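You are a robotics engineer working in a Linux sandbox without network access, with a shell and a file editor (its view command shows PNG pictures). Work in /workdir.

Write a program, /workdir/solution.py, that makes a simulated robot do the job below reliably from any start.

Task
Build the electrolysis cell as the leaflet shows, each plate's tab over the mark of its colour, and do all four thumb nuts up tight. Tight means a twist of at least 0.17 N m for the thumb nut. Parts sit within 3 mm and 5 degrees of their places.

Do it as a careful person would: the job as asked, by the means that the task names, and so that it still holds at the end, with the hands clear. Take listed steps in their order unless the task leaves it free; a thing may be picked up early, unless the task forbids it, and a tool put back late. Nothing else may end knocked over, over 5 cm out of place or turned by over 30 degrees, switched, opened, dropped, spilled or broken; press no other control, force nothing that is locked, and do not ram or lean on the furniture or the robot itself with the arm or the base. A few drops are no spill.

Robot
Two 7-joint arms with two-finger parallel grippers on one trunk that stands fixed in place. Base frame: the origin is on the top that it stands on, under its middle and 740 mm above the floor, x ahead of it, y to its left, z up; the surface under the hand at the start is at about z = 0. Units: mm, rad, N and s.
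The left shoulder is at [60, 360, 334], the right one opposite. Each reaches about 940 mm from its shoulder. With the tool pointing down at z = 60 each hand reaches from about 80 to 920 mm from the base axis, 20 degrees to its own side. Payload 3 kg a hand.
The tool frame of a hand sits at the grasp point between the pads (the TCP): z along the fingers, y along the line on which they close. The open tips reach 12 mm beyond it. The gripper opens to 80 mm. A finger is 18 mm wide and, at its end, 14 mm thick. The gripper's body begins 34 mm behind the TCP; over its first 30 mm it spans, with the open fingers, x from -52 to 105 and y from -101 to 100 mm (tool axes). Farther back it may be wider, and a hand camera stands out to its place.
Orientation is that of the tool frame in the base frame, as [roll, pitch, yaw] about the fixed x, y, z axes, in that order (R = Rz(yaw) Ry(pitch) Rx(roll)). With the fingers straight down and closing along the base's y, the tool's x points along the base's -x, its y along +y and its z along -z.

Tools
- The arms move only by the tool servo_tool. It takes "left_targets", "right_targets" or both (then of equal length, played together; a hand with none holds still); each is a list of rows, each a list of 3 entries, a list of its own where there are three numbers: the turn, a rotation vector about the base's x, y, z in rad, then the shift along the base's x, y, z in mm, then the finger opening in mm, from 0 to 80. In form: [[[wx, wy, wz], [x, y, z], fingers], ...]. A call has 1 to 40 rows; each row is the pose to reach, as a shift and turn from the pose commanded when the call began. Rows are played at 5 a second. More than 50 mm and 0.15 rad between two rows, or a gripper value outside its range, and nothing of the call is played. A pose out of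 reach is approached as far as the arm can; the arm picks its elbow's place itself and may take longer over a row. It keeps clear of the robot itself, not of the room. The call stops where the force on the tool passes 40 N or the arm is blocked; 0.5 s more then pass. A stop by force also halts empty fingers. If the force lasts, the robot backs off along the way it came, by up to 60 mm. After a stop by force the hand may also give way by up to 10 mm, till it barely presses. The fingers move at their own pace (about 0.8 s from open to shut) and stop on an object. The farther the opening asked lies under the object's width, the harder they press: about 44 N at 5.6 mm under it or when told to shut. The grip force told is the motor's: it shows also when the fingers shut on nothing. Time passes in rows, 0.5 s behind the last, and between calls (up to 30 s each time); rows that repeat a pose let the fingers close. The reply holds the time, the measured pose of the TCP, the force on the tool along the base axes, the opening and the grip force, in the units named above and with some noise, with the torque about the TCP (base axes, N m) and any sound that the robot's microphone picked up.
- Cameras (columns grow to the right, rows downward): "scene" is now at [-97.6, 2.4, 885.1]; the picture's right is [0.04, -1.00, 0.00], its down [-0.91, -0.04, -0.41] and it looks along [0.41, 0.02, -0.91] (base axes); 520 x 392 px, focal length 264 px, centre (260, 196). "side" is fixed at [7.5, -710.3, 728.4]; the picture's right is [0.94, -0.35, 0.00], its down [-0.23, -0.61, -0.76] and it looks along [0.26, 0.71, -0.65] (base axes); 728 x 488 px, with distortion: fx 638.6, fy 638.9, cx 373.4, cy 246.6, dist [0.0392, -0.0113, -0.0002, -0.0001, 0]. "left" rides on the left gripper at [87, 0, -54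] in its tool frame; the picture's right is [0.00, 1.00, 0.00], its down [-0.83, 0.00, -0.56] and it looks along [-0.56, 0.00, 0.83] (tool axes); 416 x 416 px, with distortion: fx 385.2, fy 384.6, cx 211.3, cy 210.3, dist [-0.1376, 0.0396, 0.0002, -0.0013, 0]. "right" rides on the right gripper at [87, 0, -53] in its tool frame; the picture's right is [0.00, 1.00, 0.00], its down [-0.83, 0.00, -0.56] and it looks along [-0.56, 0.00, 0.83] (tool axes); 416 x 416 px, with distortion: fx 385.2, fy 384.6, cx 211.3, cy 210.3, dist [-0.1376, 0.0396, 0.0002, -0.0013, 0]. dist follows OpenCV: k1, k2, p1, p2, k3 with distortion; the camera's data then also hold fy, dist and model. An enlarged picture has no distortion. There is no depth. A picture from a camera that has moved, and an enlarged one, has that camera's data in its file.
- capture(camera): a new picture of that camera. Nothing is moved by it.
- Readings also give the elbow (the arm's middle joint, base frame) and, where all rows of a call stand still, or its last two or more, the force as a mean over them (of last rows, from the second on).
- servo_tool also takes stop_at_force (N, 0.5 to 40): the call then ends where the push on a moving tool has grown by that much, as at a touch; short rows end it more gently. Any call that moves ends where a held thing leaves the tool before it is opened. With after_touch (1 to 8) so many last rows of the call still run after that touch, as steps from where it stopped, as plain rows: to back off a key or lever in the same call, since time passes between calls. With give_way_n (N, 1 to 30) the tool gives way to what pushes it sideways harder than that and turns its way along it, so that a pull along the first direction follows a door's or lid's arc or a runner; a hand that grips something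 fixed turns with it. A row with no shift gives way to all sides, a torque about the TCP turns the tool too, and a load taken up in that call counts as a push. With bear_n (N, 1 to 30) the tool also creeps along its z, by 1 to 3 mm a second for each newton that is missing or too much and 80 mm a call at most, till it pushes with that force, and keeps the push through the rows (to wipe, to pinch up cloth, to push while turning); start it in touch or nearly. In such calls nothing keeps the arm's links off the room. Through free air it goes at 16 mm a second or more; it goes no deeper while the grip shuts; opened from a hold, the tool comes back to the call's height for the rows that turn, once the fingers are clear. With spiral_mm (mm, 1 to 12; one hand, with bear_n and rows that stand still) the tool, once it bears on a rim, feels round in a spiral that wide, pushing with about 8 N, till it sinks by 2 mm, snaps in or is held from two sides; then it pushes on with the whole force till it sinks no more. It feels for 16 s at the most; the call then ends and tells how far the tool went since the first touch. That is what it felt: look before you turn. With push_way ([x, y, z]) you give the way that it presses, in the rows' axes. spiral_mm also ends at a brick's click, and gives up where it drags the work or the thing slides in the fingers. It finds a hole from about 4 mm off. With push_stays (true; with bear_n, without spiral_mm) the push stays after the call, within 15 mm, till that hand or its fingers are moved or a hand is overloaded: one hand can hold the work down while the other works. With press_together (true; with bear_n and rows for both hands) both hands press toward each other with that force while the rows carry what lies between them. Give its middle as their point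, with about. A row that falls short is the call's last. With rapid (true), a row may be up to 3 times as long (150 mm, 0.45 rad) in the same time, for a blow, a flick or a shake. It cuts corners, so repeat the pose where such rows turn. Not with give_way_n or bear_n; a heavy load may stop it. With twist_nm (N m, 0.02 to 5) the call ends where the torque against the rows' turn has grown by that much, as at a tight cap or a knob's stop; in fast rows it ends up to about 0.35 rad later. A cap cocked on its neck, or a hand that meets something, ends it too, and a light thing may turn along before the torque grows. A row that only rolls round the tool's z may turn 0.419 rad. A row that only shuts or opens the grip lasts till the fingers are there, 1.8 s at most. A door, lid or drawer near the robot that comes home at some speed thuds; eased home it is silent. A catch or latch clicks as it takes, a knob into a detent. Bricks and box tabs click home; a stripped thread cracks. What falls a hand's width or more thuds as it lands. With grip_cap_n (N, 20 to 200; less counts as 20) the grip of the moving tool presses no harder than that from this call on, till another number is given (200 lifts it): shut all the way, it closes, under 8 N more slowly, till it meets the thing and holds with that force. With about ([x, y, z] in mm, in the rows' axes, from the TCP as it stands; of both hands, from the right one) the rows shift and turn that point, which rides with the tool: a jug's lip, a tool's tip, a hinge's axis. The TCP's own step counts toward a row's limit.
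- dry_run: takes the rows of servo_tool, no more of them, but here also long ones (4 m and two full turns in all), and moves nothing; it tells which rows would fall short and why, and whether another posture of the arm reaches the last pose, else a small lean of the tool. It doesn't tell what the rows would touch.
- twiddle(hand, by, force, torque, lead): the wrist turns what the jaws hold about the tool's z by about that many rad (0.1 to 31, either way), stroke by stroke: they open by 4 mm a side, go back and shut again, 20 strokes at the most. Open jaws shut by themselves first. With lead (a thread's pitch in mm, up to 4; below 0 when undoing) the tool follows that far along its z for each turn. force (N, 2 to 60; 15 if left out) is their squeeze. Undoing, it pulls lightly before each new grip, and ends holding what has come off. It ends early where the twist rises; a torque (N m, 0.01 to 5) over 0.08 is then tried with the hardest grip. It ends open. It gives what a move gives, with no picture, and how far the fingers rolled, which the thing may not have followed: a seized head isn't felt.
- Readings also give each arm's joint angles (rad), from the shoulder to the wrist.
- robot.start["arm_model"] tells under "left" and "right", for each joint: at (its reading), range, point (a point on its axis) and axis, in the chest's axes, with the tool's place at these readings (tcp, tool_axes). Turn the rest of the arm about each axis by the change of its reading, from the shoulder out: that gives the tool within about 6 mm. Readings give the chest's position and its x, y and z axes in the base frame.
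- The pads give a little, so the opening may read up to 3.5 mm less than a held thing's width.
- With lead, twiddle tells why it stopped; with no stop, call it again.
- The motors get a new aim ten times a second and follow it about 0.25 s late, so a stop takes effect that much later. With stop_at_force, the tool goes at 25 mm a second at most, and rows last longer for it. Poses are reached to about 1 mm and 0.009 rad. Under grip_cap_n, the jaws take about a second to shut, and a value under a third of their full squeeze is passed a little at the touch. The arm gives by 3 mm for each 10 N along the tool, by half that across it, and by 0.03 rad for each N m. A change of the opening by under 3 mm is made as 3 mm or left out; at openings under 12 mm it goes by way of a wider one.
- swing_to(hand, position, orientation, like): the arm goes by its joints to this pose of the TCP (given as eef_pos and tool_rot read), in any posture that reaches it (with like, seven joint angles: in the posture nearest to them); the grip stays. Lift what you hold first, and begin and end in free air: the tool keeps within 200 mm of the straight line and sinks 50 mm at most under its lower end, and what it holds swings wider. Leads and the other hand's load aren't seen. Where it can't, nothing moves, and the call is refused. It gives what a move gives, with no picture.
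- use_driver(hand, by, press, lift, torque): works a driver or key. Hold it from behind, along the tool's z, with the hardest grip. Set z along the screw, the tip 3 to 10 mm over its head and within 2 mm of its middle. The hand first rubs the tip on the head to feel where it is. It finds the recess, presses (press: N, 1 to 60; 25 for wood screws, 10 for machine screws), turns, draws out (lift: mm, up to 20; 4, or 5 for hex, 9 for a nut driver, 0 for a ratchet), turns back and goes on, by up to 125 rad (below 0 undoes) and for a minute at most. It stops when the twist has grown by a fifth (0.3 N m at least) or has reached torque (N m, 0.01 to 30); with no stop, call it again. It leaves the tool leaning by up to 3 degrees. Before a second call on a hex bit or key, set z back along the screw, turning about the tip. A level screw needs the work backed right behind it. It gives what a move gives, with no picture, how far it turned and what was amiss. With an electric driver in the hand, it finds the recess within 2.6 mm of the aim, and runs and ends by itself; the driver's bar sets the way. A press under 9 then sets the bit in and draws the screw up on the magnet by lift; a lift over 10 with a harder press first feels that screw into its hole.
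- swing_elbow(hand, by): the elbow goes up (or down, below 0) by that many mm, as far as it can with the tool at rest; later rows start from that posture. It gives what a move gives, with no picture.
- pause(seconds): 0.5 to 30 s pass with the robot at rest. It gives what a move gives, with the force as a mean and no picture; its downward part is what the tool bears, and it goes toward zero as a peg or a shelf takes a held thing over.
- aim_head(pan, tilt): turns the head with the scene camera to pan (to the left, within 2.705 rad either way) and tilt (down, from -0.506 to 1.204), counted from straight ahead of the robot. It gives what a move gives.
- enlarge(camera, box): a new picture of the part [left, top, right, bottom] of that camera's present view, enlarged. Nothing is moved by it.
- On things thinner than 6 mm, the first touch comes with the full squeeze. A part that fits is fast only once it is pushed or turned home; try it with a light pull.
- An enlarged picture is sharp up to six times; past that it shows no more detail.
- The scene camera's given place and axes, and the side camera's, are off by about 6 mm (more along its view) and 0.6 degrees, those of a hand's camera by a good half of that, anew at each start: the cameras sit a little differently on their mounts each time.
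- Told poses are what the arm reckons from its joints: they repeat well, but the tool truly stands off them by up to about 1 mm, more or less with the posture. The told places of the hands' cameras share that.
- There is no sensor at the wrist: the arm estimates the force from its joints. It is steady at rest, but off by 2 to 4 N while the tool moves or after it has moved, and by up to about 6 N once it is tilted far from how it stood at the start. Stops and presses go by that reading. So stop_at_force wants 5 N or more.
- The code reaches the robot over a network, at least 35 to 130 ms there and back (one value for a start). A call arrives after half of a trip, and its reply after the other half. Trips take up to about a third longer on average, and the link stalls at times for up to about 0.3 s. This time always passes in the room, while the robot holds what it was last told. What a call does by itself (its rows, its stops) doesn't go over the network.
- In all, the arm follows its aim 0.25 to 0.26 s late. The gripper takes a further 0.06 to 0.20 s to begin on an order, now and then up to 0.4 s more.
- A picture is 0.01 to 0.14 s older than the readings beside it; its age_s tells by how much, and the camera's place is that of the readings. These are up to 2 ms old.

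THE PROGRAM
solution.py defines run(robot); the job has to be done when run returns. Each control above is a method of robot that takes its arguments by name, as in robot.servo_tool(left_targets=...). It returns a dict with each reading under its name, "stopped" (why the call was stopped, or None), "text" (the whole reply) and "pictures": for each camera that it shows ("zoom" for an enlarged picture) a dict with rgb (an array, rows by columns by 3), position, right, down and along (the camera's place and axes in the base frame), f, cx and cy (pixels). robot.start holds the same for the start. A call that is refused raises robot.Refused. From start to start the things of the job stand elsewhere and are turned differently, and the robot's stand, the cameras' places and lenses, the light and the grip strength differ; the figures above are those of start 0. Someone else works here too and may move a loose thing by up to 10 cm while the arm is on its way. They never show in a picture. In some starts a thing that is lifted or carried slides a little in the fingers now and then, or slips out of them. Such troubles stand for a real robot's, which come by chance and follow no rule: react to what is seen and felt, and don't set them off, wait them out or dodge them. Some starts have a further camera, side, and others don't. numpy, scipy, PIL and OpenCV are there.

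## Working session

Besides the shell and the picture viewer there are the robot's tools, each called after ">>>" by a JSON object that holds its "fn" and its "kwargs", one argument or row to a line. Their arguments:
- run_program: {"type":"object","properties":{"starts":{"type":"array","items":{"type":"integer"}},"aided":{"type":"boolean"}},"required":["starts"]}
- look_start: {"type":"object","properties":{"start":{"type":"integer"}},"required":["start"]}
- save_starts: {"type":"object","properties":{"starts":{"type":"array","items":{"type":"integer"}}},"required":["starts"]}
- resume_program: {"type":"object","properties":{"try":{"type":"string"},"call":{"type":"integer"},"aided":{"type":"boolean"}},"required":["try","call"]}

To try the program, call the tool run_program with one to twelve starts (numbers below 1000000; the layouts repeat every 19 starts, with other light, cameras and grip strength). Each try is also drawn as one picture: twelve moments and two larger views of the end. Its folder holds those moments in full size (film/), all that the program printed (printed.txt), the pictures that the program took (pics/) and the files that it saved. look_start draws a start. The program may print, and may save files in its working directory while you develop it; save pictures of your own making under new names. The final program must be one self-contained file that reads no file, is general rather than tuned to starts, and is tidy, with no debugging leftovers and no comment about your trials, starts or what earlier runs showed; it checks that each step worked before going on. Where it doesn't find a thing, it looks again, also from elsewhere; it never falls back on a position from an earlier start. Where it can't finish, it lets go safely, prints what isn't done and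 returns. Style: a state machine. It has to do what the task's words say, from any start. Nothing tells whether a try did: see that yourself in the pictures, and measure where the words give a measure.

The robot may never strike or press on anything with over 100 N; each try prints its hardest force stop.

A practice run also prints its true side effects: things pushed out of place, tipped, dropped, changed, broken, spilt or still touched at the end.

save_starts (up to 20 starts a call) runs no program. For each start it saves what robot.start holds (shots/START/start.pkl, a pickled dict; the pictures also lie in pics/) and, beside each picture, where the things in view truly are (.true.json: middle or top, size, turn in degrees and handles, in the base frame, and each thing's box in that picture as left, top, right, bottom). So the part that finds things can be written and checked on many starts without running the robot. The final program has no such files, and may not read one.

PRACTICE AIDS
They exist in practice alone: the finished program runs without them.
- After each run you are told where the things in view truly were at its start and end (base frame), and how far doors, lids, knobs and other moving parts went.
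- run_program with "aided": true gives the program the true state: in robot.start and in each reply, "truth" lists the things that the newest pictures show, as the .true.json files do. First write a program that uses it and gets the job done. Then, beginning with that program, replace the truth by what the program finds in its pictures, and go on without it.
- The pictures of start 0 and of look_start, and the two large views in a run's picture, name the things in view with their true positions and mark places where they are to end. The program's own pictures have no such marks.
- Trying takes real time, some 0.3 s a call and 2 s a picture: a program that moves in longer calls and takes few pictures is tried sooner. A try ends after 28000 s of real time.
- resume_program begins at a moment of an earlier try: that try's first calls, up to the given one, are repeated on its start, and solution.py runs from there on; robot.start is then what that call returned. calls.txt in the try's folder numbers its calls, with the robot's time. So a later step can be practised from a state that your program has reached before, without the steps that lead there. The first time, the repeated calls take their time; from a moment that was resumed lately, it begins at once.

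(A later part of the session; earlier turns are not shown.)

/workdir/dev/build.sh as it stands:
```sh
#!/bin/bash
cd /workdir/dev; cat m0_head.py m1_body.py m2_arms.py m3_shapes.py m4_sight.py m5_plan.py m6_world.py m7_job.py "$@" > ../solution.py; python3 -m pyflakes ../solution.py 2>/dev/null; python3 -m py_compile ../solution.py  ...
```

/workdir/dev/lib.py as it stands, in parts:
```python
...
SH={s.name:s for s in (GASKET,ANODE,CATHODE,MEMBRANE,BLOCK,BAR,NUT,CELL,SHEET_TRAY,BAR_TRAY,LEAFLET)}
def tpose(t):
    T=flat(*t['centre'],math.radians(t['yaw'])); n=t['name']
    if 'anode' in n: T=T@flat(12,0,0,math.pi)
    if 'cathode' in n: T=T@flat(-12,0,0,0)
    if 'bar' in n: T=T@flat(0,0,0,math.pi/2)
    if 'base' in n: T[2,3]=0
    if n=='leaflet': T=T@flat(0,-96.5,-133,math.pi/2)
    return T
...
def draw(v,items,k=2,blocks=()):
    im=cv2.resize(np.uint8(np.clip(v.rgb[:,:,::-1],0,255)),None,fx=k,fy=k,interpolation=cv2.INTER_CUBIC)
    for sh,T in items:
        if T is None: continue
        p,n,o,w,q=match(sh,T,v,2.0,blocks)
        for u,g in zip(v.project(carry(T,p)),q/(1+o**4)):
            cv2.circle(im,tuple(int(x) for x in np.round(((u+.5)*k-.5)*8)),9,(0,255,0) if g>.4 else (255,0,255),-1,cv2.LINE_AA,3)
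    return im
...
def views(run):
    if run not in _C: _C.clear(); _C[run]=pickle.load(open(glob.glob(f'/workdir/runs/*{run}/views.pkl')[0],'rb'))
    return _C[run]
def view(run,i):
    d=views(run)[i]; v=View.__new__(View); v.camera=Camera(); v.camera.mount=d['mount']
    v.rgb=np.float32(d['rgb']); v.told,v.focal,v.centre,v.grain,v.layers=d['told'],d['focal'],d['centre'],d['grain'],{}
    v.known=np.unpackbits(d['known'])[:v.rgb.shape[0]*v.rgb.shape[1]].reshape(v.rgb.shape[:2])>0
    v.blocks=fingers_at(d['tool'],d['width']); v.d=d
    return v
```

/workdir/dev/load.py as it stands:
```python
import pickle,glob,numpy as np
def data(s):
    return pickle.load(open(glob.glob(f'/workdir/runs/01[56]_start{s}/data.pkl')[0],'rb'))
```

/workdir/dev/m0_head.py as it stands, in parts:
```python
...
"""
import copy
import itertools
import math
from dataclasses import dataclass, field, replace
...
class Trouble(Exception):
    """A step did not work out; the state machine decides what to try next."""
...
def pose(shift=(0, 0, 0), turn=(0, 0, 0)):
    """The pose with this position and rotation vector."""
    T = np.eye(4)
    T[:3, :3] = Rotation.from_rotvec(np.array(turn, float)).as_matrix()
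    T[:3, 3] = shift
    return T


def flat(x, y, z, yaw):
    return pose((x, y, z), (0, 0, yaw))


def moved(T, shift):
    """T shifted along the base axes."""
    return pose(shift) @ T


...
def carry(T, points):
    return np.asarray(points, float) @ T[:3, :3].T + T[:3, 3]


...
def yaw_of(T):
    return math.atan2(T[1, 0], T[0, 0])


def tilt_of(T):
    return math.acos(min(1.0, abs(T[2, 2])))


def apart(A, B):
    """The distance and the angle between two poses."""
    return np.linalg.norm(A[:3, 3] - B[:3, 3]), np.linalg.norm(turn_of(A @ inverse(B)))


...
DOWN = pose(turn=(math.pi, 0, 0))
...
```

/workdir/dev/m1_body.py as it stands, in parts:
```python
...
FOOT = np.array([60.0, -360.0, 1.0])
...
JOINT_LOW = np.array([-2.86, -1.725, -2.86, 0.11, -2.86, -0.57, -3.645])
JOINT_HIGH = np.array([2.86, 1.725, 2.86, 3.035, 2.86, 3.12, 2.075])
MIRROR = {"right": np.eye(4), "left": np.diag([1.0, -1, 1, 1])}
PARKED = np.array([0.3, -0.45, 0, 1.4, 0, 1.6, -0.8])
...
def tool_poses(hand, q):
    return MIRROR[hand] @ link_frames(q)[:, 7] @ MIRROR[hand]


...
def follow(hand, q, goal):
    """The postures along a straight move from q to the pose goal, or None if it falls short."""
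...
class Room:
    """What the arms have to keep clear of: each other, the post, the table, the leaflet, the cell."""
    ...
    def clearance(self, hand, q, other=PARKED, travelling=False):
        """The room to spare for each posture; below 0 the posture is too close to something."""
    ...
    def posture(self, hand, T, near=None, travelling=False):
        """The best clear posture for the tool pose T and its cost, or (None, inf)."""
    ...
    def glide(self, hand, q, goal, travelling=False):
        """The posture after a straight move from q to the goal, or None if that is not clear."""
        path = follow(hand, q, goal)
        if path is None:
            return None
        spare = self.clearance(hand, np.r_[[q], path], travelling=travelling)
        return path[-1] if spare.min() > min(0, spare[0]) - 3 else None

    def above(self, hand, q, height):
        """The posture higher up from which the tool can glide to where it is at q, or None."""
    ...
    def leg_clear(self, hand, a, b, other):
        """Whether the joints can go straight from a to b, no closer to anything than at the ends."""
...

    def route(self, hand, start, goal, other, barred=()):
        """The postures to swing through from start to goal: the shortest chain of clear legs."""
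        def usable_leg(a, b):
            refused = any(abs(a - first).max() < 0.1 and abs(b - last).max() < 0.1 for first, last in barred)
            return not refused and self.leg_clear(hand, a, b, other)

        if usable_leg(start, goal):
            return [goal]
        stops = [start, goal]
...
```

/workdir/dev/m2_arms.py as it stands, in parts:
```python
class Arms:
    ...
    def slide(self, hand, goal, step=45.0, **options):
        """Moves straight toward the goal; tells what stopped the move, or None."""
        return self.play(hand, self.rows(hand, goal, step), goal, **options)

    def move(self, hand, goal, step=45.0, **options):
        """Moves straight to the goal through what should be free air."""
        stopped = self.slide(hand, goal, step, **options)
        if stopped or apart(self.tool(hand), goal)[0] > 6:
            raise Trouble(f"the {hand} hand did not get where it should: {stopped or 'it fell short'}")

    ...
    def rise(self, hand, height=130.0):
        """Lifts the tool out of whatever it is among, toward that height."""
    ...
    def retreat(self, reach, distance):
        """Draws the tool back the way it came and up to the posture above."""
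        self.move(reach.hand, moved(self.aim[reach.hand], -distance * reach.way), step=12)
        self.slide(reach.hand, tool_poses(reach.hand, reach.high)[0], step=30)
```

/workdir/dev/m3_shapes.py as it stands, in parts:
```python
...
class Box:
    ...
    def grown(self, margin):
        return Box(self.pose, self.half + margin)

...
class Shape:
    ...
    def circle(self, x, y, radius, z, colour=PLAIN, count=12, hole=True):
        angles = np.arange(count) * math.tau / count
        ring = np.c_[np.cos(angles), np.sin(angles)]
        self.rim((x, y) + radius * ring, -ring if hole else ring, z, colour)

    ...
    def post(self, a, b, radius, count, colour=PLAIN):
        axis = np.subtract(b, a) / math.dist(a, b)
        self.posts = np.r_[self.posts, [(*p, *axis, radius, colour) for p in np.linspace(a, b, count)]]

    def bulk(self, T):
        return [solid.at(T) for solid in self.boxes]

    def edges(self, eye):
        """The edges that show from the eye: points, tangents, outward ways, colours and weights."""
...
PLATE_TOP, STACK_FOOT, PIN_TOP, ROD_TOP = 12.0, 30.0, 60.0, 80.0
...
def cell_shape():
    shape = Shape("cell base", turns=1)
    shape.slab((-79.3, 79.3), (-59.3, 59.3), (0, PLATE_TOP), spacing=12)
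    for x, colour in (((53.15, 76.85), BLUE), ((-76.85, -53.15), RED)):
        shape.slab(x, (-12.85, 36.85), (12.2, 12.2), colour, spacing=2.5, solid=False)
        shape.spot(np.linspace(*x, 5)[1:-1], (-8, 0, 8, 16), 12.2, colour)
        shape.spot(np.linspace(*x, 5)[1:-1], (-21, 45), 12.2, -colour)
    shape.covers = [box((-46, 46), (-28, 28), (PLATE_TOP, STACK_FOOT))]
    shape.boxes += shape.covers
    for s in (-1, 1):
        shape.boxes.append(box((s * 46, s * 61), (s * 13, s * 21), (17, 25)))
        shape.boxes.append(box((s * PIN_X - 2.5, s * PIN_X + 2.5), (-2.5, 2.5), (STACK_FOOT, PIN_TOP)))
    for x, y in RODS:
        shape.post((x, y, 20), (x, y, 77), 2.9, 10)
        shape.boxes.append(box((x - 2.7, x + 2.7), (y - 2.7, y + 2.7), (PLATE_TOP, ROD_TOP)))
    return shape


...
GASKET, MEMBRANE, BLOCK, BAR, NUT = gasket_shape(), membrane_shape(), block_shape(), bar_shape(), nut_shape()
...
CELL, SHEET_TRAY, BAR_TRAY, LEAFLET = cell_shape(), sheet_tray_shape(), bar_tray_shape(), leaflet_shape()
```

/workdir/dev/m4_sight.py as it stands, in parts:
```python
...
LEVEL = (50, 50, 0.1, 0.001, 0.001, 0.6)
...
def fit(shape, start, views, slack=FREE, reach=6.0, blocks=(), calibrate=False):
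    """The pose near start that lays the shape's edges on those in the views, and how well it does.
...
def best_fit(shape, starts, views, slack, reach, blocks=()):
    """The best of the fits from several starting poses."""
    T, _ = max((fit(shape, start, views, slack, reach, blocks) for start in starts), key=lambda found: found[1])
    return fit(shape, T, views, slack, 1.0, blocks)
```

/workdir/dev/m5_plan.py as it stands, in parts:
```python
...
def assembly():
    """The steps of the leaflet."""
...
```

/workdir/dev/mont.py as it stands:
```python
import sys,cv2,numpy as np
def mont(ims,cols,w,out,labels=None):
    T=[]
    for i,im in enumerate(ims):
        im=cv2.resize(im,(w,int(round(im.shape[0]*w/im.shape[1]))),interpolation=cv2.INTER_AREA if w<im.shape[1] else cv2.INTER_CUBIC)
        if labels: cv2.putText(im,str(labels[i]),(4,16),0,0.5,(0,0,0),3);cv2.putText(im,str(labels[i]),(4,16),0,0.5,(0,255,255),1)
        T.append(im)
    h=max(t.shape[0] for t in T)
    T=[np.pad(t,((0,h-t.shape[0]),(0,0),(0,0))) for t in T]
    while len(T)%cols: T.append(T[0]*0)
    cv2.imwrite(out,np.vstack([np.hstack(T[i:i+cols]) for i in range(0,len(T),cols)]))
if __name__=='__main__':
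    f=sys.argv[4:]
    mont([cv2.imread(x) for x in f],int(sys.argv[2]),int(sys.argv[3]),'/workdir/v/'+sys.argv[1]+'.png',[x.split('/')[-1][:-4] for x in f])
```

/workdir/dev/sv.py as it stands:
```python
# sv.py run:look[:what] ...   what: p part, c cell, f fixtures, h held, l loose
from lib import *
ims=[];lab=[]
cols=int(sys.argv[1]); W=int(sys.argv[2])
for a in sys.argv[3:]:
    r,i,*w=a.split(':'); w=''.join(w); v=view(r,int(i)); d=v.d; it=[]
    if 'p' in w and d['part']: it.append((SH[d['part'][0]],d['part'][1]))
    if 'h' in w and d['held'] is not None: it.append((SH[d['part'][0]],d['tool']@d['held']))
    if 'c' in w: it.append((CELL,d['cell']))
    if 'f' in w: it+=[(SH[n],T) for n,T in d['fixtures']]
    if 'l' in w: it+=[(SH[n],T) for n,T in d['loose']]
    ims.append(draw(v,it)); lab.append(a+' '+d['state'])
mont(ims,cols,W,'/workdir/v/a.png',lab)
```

```bash
cd /workdir; n=$(grep -n "no clear way" runs/020_start4/log.txt | head -1 | cut -d: -f1); sed -n "$((n-22)),$((n+1))p" runs/020_start4/log.txt | cut -c1-200; echo; n=$(grep -n "TROUBLE" runs/020_start16/log.txt | head -1 | cut -d: -f1); sed -n "$((n-10)),$((n+1))p" runs/020_start16/log.txt | cut -c1-200; grep -h "TROUBLE" runs/020_start{9,12,16}/log.txt | sort | uniq -c
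```

```text
  #229 306.1 servo r  [288.4 306.2  33.8] y-100 t20 w 63.2 F [-1.1, 1.8, 0.1] Mz 0.25  ['stops so far: 1, the hardest at 40 N']
  #230 307.1 servo r  [288.4 306.3  33.8] y-100 t20 w 63.2 F [-1.1, 1.5, 0.1] Mz 0.25  ['stops so far: 1, the hardest at 40 N']
  #231 307.9 servo r  [288.4 306.3  33.8] y-100 t20 w 63.2 F [-1.2, 1.7, 0.2] Mz 0.26  ['stops so far: 1, the hardest at 40 N']
  #232 310.6 servo r {'stop_at_force': 5.0} [287.9 305.3  18.9] y-100 t20 w 63.2 F [-0.1, 0.4, 1.3] Mz -0.02 stopped in row 9 (right hand): the force on the tool changed by as muc ['stops so far: 1, t
  #233 313.6 servo r {'grip_cap_n': 20} [288.7 309.1  27.6] y-101 t19 w 21.1 F [0.1, -6.2, 17.1] Mz -0.09  ['stops so far: 1, the hardest at 40 N']
TROUBLE grip the fingers do not hold the cathode plate
RECOVER cathode plate 3
  #234 316.4 servo r  [288.9 310.4  30.1] y-100 t19 w 61.5 F [1.2, -0.8, -0.3] Mz -0.06  ['stops so far: 1, the hardest at 40 N']
  #235 317.7 servo r  [287.5 305.3  53.9] y-100 t20 w 61.5 F [1.0, -0.5, 0.3] Mz -0.04  ['stops so far: 1, the hardest at 40 N']
  #236 318.9 servo r  [288.4 305.1 118.1] y-100 t20 w 61.5 F [-0.5, 0.3, -0.5] Mz -0.18  ['stops so far: 1, the hardest at 40 N']
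CHOOSE cathode plate 3
   plan right (287.9 305.8 19.5 y-100 t160) c11.7 w53.3 o63 floor part None held None cpu0
SURVEY cathode plate 3
  #237 319.7 servo r  [289.4 304.8 129.9] y-100 t20 w 61.5 F [1.3, -0.2, -0.8] Mz -0.05  ['stops so far: 1, the hardest at 40 N']
  #238 321.3 swing r  [266.2 238.7 260. ] y-100 t20 w 61.5 F [0.4, 1.3, 0.7] Mz 0.03  ['stops so far: 1, the hardest at 40 N']
  #239 324.5 swing r  [ 432.7 -243.9  821.2] y-112 t34 w 61.5 F [0.4, -0.5, 1.2] Mz 0.02  ['stops so far: 1, the hardest at 40 N']
    search cathode plate (306.2 323.0 -5.9 y-90 t22) 0.79  err[  8.2   5.  -20.9] tt20
    search cathode plate (451.5 -150.9 4.1 y167 t19) 0.45  err[ 153.5 -468.9  -10.9] tt20
    search cathode plate (382.3 -171.5 13.2 y-5 t15) 0.44  err[  84.3 -489.5   -1.8] tt20
CHOOSE cathode plate 3
   plan left (296.3 298.3 16.8 y91 t179) c15.0 w53.1 o63 floor part (296.3 315.3 16.5 y-90 t22) held None cpu1
APPROACH cathode plate 3
TROUBLE approach the left arm has no clear way
RECOVER cathode plate 3

  look 59 r
    best_fit thumb nut (226.7 86.1 169.4 y31 t1) 0.64  err[0.7 0.1 0.4] tt0
    best_fit cell base (269.3 108.0 0.0 y151 t0) 0.72  err[0.3 0.  0. ] tt0
  #318 393.6 servo r  [226.5  85.5 128. ] y31 t0 w 21.4 F [-1.5, -0.3, -0.1] Mz 0.13  
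  #319 395.1 servo r {'stop_at_force': 8.0} [226.6  85.8 102.6] y31 t0 w 21.4 F [-0.8, 0.8, 0.9] Mz 0.22  
  look 60 r
    best_fit thumb nut (226.9 85.8 94.2 y31 t1) 0.63  err[-0.1 -0.2  0.2] tt0
    best_fit cell base (274.3 113.4 -0.0 y153 t0) 0.17  err[ 5.3  5.4 -0. ] tt0
    locate cell base (239.9 29.1 0.8 y136 t0) 0.14  err[-29.1 -78.9   0.8] tt0
    fit cell base (241.3 28.8 -0.0 y139 t0) 0.08  err[-27.7 -79.2  -0. ] tt0
TROUBLE align the cell is not where it was
RECOVER thumb nut 8
     24 TROUBLE align the cell is not where it was
     12 TROUBLE approach the right arm has no clear way
      1 TROUBLE finish the right arm has no clear way
      2 TROUBLE grip the part slipped out of the fingers
```

```bash
cd /workdir/dev; cat > t14.py <<'E'
from lib import *
v=view('020_start4',28); d=v.d
room=Room(); room.cell=d['cell']; room.leaflet=d['fixtures'][2][1]
print(room.leaflet[:3,3],room.cell[:3,3])
T=flat(296.3,298.3,16.8,math.radians(91))@DOWN
q,c=room.posture('left',T,PARKED); print(q,c)
low=room.glide('left',q,moved(T,(0,0,45))); high=room.above('left',low,65); print(high,tool_poses('left',high)[0,:3,3],room.clearance('left',high[None],travelling=True))
qq=np.linspace(PARKED,high,30); print(room.clearance('left',qq,travelling=True)); print(tool_poses('left',qq)[::3,:3,3])
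print(room.route('left',PARKED,high,PARKED))
E
python3 t14.py; python3 sv.py 3 520 020_start16:59:ch 020_start16:60:ch 020_start6:64:ch
```

```text
[531.07  38.23   0.  ] [300.45 121.5    0.  ]
[-0.35  0.45  0.84  2.96  1.2  -0.36 -2.3 ] 2.2483289193832974
[-0.6  -0.76  1.47  3.03  1.36  0.78 -2.  ] [300.57 259.56 100.77] [5.34]
[186.79 184.77 182.49 179.95 177.14 174.08 170.77 167.2  163.37 159.31 155.   149.99 142.92 135.92 129.01 121.6  114.18 106.86  99.65  92.6   85.74  79.09  72.69  66.18  59.13  46.98  27.98  19.61
   1.86   5.34]
[[432.28 244.84 822.15]
 [427.47 166.97 768.49]
 [417.96  99.9  703.3 ]
 [406.6   47.69 627.5 ]
 [395.37  13.9  542.94]
 [385.04   1.54 452.52]
 [375.02  12.95 360.22]
 [363.36  49.45 271.23]
 [347.09 110.72 191.87]
 [322.78 194.18 129.37]]
[array([ 0.1 , -0.15,  0.  ,  2.2 ,  0.  ,  1.1 , -0.8 ]), array([-0.6 , -0.76,  1.47,  3.03,  1.36,  0.78, -2.  ])]
```

View /workdir/v/a.png

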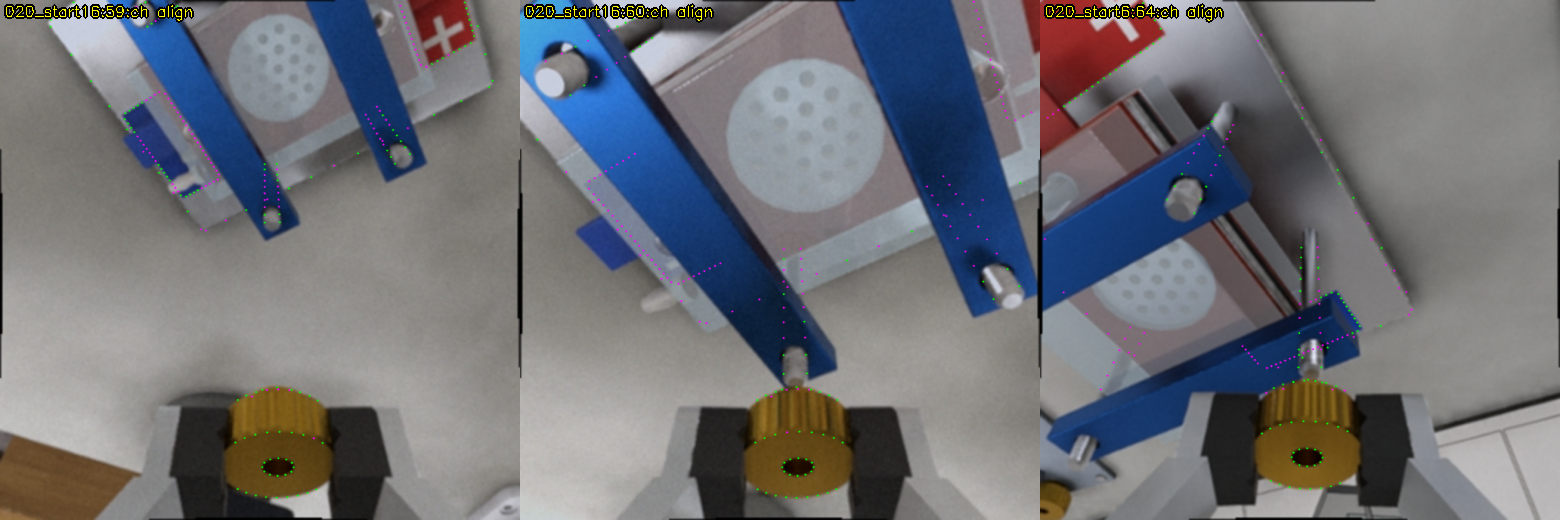

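```bash
cd /workdir/dev; cp -r /workdir/dev /workdir/dev_bak1; python3 - <<'E'
import re
def sub(f,a,b,n=1):
    s=open(f).read(); assert s.count(a)>=1,(f,a); open(f,'w').write(s.replace(a,b,n))
# ---- m1: route
s=open('m1_body.py').read()
i=s.index('    def route(')
s=s[:i]+'''    def waypoints(self, hand, ends, scattered):
        """Postures that a way between the ends may lead through: above them, over the table, or at random."""
        stops, chance = [], np.random.default_rng(0)
        for end in ends:
            tool = tool_poses(hand, end)[0]
            outward = tool[:3, 3] - MIRROR[hand][:3, :3] @ FOOT
            outward *= (1, 1, 0) / np.linalg.norm(outward[:2])
            for out, up in ((0, 90), (90, 70), (-70, 130)):
                path = follow(hand, end, moved(tool, out * outward + (0, 0, up)))
                if path is not None:
                    stops.append(path[-1])
            stops += [np.array([q1, -0.15, 0, 2.2, 0, 1.1, end[6]]) for q1 in (-1.2, -0.5, 0.1, 0.6, 1.0)]
            for spread in (0.2, 0.5) * scattered:
                near = np.clip(chance.normal(end, spread, (40, 7)), JOINT_LOW + 0.1, JOINT_HIGH - 0.1)
                stops += list(near[np.argsort(-self.clearance(hand, near, travelling=True))[:15]])
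        return np.array(stops)

    def route(self, hand, start, goal, other, barred=()):
        """The postures to swing through from start to goal: the shortest chain of clear legs."""
        def usable_leg(a, b):
            refused = any(abs(a - first).max() < 0.1 and abs(b - last).max() < 0.1 for first, last in barred)
            return not refused and self.leg_clear(hand, a, b, other)

        if usable_leg(start, goal):
            return [goal]
        for scattered in (False, True):
            stops = self.waypoints(hand, (start, goal), scattered)
            stops = np.r_[[start, goal], stops[self.clearance(hand, stops, other, travelling=True) > 5]]
            length = abs(stops[:, None] - stops).max(2) + 0.2 * abs(stops[:, None] - stops).sum(2) + 0.8
            frontier, seen = [(0.0, 0.0, [0])], set()
            while frontier:
                _, so_far, chain = heapq.heappop(frontier)
                last = chain[-1]
                if last in seen or (len(chain) > 1 and not usable_leg(stops[chain[-2]], stops[last])):
                    continue
                if last == 1:
                    return list(stops[chain[1:]])
                seen.add(last)
                for n in set(range(len(stops))) - seen:
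                    further = so_far + length[last, n]
                    heapq.heappush(frontier, (further + length[n, 1] * (n != 1), further, chain + [n]))
        raise Trouble(f"the {hand} arm has no clear way")
'''
open('m1_body.py','w').write(s)
sub('m0_head.py','import copy\n','import copy\nimport heapq\n')
# ---- m2
sub('m2_arms.py','''        """Draws the tool back the way it came and up to the posture above."""
        self.move(reach.hand, moved(self.aim[reach.hand], -distance * reach.way), step=12)
        self.slide(reach.hand, tool_poses(reach.hand, reach.high)[0], step=30)
''','''        """Draws the tool back the way it came, and on upward."""
        hand, high = reach.hand, tool_poses(reach.hand, reach.high)[0]
        self.move(hand, moved(self.aim[hand], -distance * reach.way), step=12)
        if apart(self.tool(hand), high)[1] < 0.3:
            self.slide(hand, high, step=30)
        else:
            self.rise(hand, high[2, 3])
''')
# ---- m3
sub('m3_shapes.py','''    def bulk(self, T):
''','''    def with_parts(self, parts, outlined):
        """This shape with parts on their level seats; only those of the outlined shapes add their edges."""
        whole = copy.deepcopy(self)
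        for part, seat in parts:
            whole.covers += [solid.grown(-0.5) for solid in part.bulk(seat)]
            if part in outlined:
                R, shift, rims, posts = seat[:3, :3], seat[:3, 3], part.rims, part.posts
                whole.rims = np.r_[whole.rims, np.c_[rims[:, :2] @ R[:2, :2].T + shift[:2], rims[:, 2:4] + shift[2],
                                                     rims[:, 4:6] @ R[:2, :2].T, rims[:, 6]]]
                whole.posts = np.r_[whole.posts, np.c_[carry(seat, posts[:, :3]), posts[:, 3:6] @ R.T, posts[:, 6:]]]
        return whole

    def without_colours(self):
        plain = copy.copy(self)
        plain.spots = np.zeros((0, 4))
        return plain

    def bulk(self, T):
''')
sub('m3_shapes.py','''        shape.post((x, y, 20), (x, y, 77), 2.9, 10)
''','''        shape.post((x, y, 20), (x, y, 68), 2.9, 8)
        shape.post((x, y, 73.5), (x, y, 78.5), 2.9, 4)
        shape.circle(x, y, 2.4, (ROD_TOP, ROD_TOP), count=10, hole=False)
''')
E
cat > t15.py <<'E'
from lib import *
import time
for run in ('020_start6','020_start9','020_start12','020_start16'):
    n=0
    for i,d in enumerate(views(run)):
        if d['state'] not in('align','check') or len(d['built'])<5: continue
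        if len(d['built'])>=8:
            n+=1
            if n>4: continue
        v=view(run,i); built=[(SH[a],T) for a,T in d['built']]; sh=SH[d['part'][0]]
        tr=[tpose(t) for t in d['truth'] if t['name']=='cell base']
        if not tr: continue
        tr=tr[0]; C=d['cell']
        blocks=sh.bulk(d['tool']@d['held']) if d['held'] is not None else sh.bulk(d['part'][1])
        bb=[b.grown(-.5) for p,T in built for b in p.bulk(C@T)]
        A=CELL.with_parts(built,(BAR,NUT)); B=CELL.with_parts(built,(NUT,))
        starts=[C@pose((x,y,0)) for x in(-4,0,4) for y in(-4,0,4)]
        T,s=best_fit(A,starts,[v],LEVEL,3,blocks+bb)
        T2,s2=fit(B,T,[v],(.7,.7,.1,.001,.001,.015),1.0,blocks+bb)
        e=lambda T:(T-tr)[:2,3]
        print(run[4:],i,d['state'],sh.name[:7],'z%.0f'%d['tool'][2,3],'%.2f'%s,e(T),'%.2f'%s2,e(T2),'%.1f'%math.degrees(yaw_of(T2)-yaw_of(tr)))
E
python3 t15.py
```

```text
start6 42 align top blo z150 0.73 [-0.48  0.54] 0.73 [-0.49  0.54] 0.2
start6 43 align top blo z86 0.68 [-0.36  0.3 ] 0.68 [-0.35  0.3 ] 0.2
start6 44 check top blo z156 0.72 [-0.5   0.49] 0.72 [-0.49  0.5 ] 0.1
start6 48 align clamp b z168 0.72 [0.02 0.33] 0.72 [0.02 0.34] 0.2
start6 49 align clamp b z101 0.70 [-0.15  0.65] 0.70 [-0.15  0.66] 0.1
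start6 50 align clamp b z100 0.70 [0.1  0.73] 0.71 [0.08 0.75] 0.1
start6 51 check clamp b z166 0.71 [-0.03  0.42] 0.71 [-0.03  0.43] 0.2
start6 55 align clamp b z167 0.70 [-0.04  0.94] 0.71 [0.  0.9] 0.2
start6 56 align clamp b z101 0.66 [-0.16  0.61] 0.69 [-0.15  0.77] 0.1
start6 57 check clamp b z167 0.68 [-0.19  0.79] 0.72 [-0.15  0.77] 0.2
start6 63 align thumb n z176 0.68 [0.13 1.15] 0.67 [0.27 0.62] 0.1
start6 64 align thumb n z101 0.52 [0.01 0.98] 0.62 [0.03 0.97] 0.1
start6 65 check thumb n z135 0.51 [-1.35  0.68] 0.49 [-1.38  0.67] -0.1
start9 43 align top blo z154 0.73 [-0.69 -0.  ] 0.73 [-0.69  0.01] 0.5
start9 44 align top blo z86 0.58 [-0.34 -0.44] 0.58 [-0.35 -0.44] 0.5
start9 45 check top blo z154 0.73 [-0.45 -0.32] 0.73 [-0.45 -0.32] 0.6
start9 49 align clamp b z167 0.63 [-0.11 -0.37] 0.62 [-0.1  -0.35] 0.4
start9 50 align clamp b z101 0.61 [-0.31 -0.47] 0.62 [-0.32 -0.46] 0.4
start9 51 check clamp b z167 0.63 [-0.34 -0.54] 0.63 [-0.33 -0.53] 0.4
start9 57 align clamp b z167 0.59 [-0.22 -0.7 ] 0.65 [-0.32 -0.62] 0.6
start9 58 align clamp b z100 0.57 [-0.27 -0.47] 0.72 [-0.3  -0.46] 0.4
start9 59 check clamp b z168 0.58 [ 0.01 -0.7 ] 0.65 [-0.07 -0.65] 0.5
start9 63 align thumb n z176 0.40 [ 0.09 -0.45] 0.45 [-0.17 -0.46] 0.4
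start9 65 align thumb n z176 0.40 [ 0.07 -0.67] 0.49 [-0.1  -0.62] 0.4
start9 67 align thumb n z176 0.39 [ 0.22 -0.6 ] 0.43 [ 0.07 -0.6 ] 0.4
start9 69 align thumb n z175 0.40 [-0.   -0.59] 0.42 [-0.18 -0.56] 0.3
start12 42 align top blo z151 0.57 [0.33 0.52] 0.58 [0.36 0.53] 0.5
start12 43 align top blo z81 0.69 [0.19 0.4 ] 0.69 [0.19 0.4 ] 0.4
start12 44 check top blo z150 0.68 [0.22 0.92] 0.68 [0.22 0.92] 0.4
start12 48 align clamp b z168 0.70 [0.1  0.34] 0.70 [0.08 0.33] 0.5
start12 49 align clamp b z102 0.74 [0.22 0.33] 0.74 [0.23 0.33] 0.5
start12 50 check clamp b z168 0.70 [0.05 0.52] 0.70 [0.04 0.52] 0.7
start12 54 align clamp b z168 0.63 [-0.23  0.3 ] 0.69 [-0.19  0.37] 0.6
start12 55 align clamp b z101 0.63 [0.38 0.21] 0.73 [0.33 0.26] 0.6
start12 56 check clamp b z168 0.62 [-0.04  0.07] 0.69 [0.03 0.22] 0.6
start12 60 align thumb n z175 0.74 [ 0.3  -0.08] 0.78 [0.16 0.12] 0.5
start12 61 align thumb n z102 0.64 [0.51 0.11] 0.72 [0.37 0.13] 0.7
start12 62 check thumb n z145 0.57 [-0.17  0.67] 0.70 [-0.19  0.6 ] 0.5
start16 41 align top blo z150 0.55 [-0.05 -0.12] 0.55 [-0.05 -0.12] 0.8
start16 42 align top blo z82 0.58 [ 0.28 -0.21] 0.59 [ 0.24 -0.21] 0.5
start16 43 check top blo z150 0.65 [ 0.29 -0.16] 0.65 [ 0.29 -0.18] 0.7
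start16 47 align clamp b z166 0.66 [0.02 0.39] 0.66 [0.02 0.39] 0.7
start16 48 align clamp b z100 0.66 [0.12 0.23] 0.66 [0.12 0.24] 0.7
start16 49 check clamp b z167 0.67 [0.21 0.46] 0.67 [0.21 0.46] 0.5
start16 53 align clamp b z167 0.61 [0.4  0.45] 0.64 [0.3  0.28] 0.5
start16 54 align clamp b z100 0.56 [0.06 0.15] 0.59 [0.05 0.08] 0.5
start16 55 check clamp b z167 0.61 [ 0.29 -0.03] 0.65 [ 0.23 -0.07] 0.5
start16 59 align thumb n z178 0.69 [0.29 0.08] 0.68 [ 0.3 -0. ] 0.6
start16 60 align thumb n z103 0.21 [2.56 3.87] 0.14 [2.54 3.67] 0.5
start16 62 align thumb n z179 0.67 [0.51 0.2 ] 0.65 [0.58 0.14] 0.6
start16 63 align thumb n z103 0.21 [-1.61 -3.52] 0.02 [-1.69 -3.52] 0.2
```

```bash
cd /workdir/dev; sed -i 's/A=CELL.with_parts(built,(BAR,NUT)); B=CELL.with_parts(built,(NUT,))/A=CELL.with_parts(built,(BAR,NUT)).without_colours(); B=CELL.with_parts(built,(NUT,)).without_colours(); bb=[]/' t15.py; python3 t15.py | grep "thumb"; cat > t16.py <<'E'
from lib import *
ims=[]
for run,i in (('020_start16',60),('020_start9',63),('020_start6',65)):
    v=view(run,i); d=v.d; built=[(SH[a],T) for a,T in d['built']]
    A=CELL.with_parts(built,(BAR,NUT)).without_colours()
    T,s=best_fit(A,[d['cell']@pose((x,y,0)) for x in(-4,0,4) for y in(-4,0,4)],[v],LEVEL,3)
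    ims.append(draw(v,[(A,T)]))
mont(ims,3,520,'/workdir/v/a.png',['a','b','c'])
E
python3 t16.py
```

```text
start6 63 align thumb n z176 0.68 [0.13 1.15] 0.67 [0.27 0.62] 0.1
start6 64 align thumb n z101 0.52 [0.01 0.98] 0.62 [0.03 0.97] 0.1
start6 65 check thumb n z135 0.59 [-1.35  0.67] 0.56 [-1.39  0.67] -0.1
start9 63 align thumb n z176 0.60 [ 0.09 -0.45] 0.66 [-0.17 -0.46] 0.4
start9 65 align thumb n z176 0.59 [ 0.07 -0.67] 0.63 [-0.1  -0.62] 0.4
start9 67 align thumb n z176 0.59 [ 0.22 -0.6 ] 0.65 [ 0.07 -0.6 ] 0.4
start9 69 align thumb n z175 0.59 [-0.   -0.59] 0.63 [-0.18 -0.56] 0.3
start12 60 align thumb n z175 0.74 [ 0.3  -0.08] 0.78 [0.16 0.12] 0.5
start12 61 align thumb n z102 0.64 [0.51 0.11] 0.72 [0.37 0.13] 0.7
start12 62 check thumb n z145 0.56 [-0.18  0.67] 0.70 [-0.18  0.6 ] 0.5
start16 59 align thumb n z178 0.69 [0.29 0.08] 0.68 [ 0.29 -0.01] 0.6
start16 60 align thumb n z103 0.53 [0.51 0.34] 0.47 [0.46 0.22] 0.7
start16 62 align thumb n z179 0.69 [0.51 0.2 ] 0.69 [0.58 0.14] 0.6
start16 63 align thumb n z103 0.51 [0.47 0.26] 0.45 [0.5  0.06] 0.6
```

View /workdir/v/a.png

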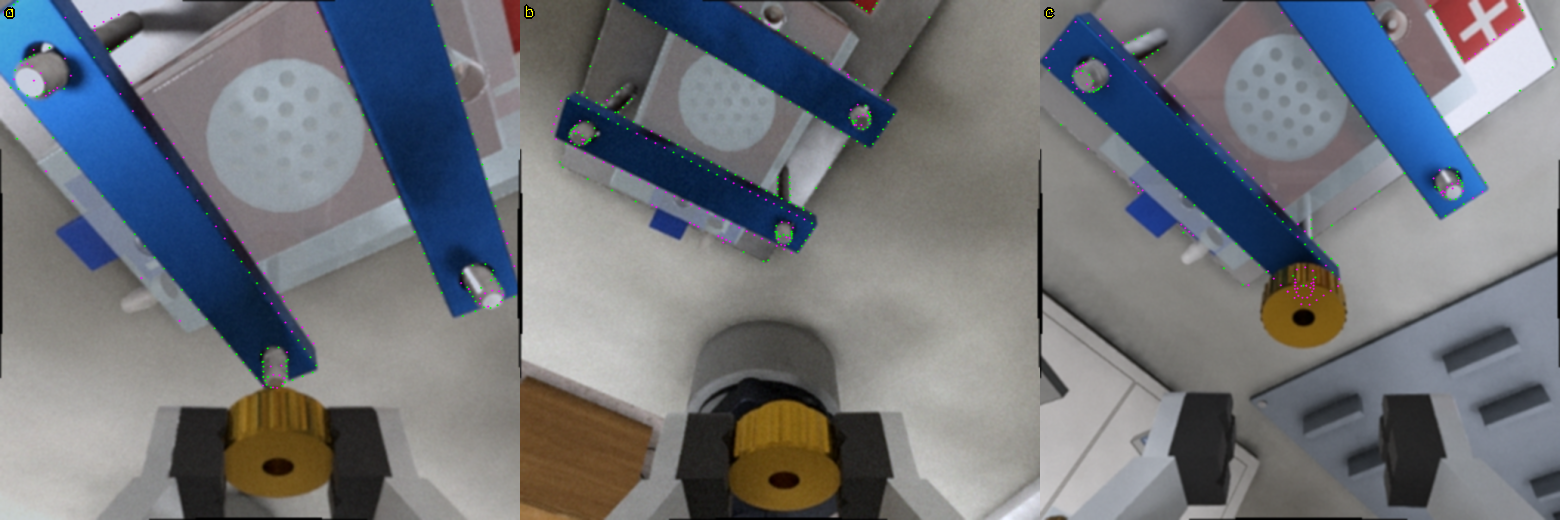

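```bash
cd /workdir/dev; cat > t15.py <<'E'
from lib import *
steps=assembly()
for run in ('020_start6','020_start9','020_start12','020_start16'):
    for i,d in enumerate(views(run)):
        if d['state']!='check': continue
        v=view(run,i); built=[(SH[a],T) for a,T in d['built']]; sh=SH[d['part'][0]]; C=d['cell']; n=len(built)
        A=CELL.with_parts(built,(BAR,NUT)).without_colours()
        wrong=max(best_fit(A,[C@flat(x+a,y+b,0,w) for x in(-4,0,4) for y in(-4,0,4)],[v],LEVEL,3,sh.bulk(d['part'][1]))[1] for a,b,w in((20,0,0),(0,-20,0),(-30,25,.2)))
        out=f'{run[9:]} {sh.name[:7]} wrongcell {wrong:.2f}'
        for k in (n,n+1):
            s=steps[k].shape; S=C@steps[k].seats[0]
            for q in ([s.without_colours()] if s is BLOCK else [s]):
                T,sc=best_fit(q,[S@pose((0,0,z)) for z in(0,4,9,15)],[v],(.7,.7,5,.1,.1,.02),2.5)
                out+=f' | {s.name[:5]} {sc:.2f} dz{T[2,3]-S[2,3]:.1f} t{math.degrees(tilt_of(T)):.0f}'
        print(out)
E
python3 t15.py
```

```text
6 gasket wrongcell 0.37 | gaske 0.74 dz-0.7 t1 | anode 0.06 dz-2.9 t1
6 anode p wrongcell 0.30 | anode 0.70 dz-0.8 t1 | membr 0.13 dz-4.7 t1
6 membran wrongcell 0.31 | membr 0.82 dz-0.3 t0 | catho 0.56 dz-3.6 t1
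6 cathode wrongcell 0.30 | catho 0.68 dz-0.7 t1 | gaske 0.11 dz-1.4 t5
6 gasket wrongcell 0.29 | gaske 0.77 dz-0.7 t1 | top b 0.39 dz-2.4 t7
6 top blo wrongcell 0.40 | top b 0.67 dz-0.5 t0 | clamp 0.07 dz3.7 t5
6 clamp b wrongcell 0.30 | clamp 0.77 dz-1.5 t1 | clamp 0.08 dz4.9 t4
6 clamp b wrongcell 0.37 | clamp 0.78 dz-1.2 t1 | thumb 0.08 dz15.0 t3
6 thumb n wrongcell 0.38 | thumb 0.71 dz5.1 t1 | thumb 0.00 dz0.0 t0
9 gasket wrongcell 0.31 | gaske 0.74 dz-0.9 t1 | anode 0.03 dz3.1 t6
9 anode p wrongcell 0.35 | anode 0.69 dz-1.4 t1 | membr 0.13 dz-5.4 t1
9 membran wrongcell 0.33 | membr 0.83 dz-0.8 t0 | catho 0.55 dz-4.0 t0
9 cathode wrongcell 0.36 | catho 0.64 dz-1.4 t1 | gaske 0.08 dz-3.2 t4
9 gasket wrongcell 0.32 | gaske 0.77 dz-1.0 t0 | top b 0.40 dz6.9 t4
9 top blo wrongcell 0.30 | top b 0.79 dz-0.9 t1 | clamp 0.08 dz2.1 t3
9 clamp b wrongcell 0.28 | clamp 0.71 dz-2.8 t2 | clamp 0.07 dz16.3 t2
9 clamp b wrongcell 0.31 | clamp 0.74 dz-2.1 t2 | thumb 0.07 dz-1.2 t5
12 gasket wrongcell 0.38 | gaske 0.74 dz-0.3 t1 | anode 0.05 dz-3.4 t1
12 anode p wrongcell 0.31 | anode 0.72 dz-0.9 t0 | membr 0.13 dz-4.9 t1
12 membran wrongcell 0.29 | membr 0.82 dz-0.2 t1 | catho 0.53 dz-3.4 t1
12 cathode wrongcell 0.35 | catho 0.64 dz-1.4 t0 | gaske 0.09 dz0.8 t1
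12 gasket wrongcell 0.29 | gaske 0.74 dz-0.1 t1 | top b 0.40 dz0.4 t2
12 top blo wrongcell 0.28 | top b 0.73 dz-0.5 t0 | clamp 0.08 dz4.4 t9
12 clamp b wrongcell 0.30 | clamp 0.76 dz-1.3 t3 | clamp 0.07 dz4.9 t2
12 clamp b wrongcell 0.34 | clamp 0.75 dz0.4 t1 | thumb 0.08 dz1.7 t5
12 thumb n wrongcell 0.32 | thumb 0.74 dz5.0 t0 | thumb 0.00 dz0.0 t0
16 gasket wrongcell 0.31 | gaske 0.75 dz-0.1 t1 | anode 0.06 dz-3.1 t1
16 anode p wrongcell 0.28 | anode 0.71 dz-0.9 t0 | membr 0.13 dz-4.9 t1
16 membran wrongcell 0.22 | membr 0.81 dz0.0 t0 | catho 0.32 dz-3.5 t1
16 cathode wrongcell 0.30 | catho 0.71 dz-0.2 t1 | gaske 0.09 dz-2.2 t4
16 gasket wrongcell 0.33 | gaske 0.73 dz-0.1 t1 | top b 0.39 dz0.9 t5
16 top blo wrongcell 0.23 | top b 0.64 dz-0.4 t0 | clamp 0.07 dz7.2 t5
16 clamp b wrongcell 0.26 | clamp 0.78 dz-1.7 t1 | clamp 0.07 dz0.5 t2
16 clamp b wrongcell 0.33 | clamp 0.75 dz-1.6 t2 | thumb 0.04 dz-1.6 t3
```

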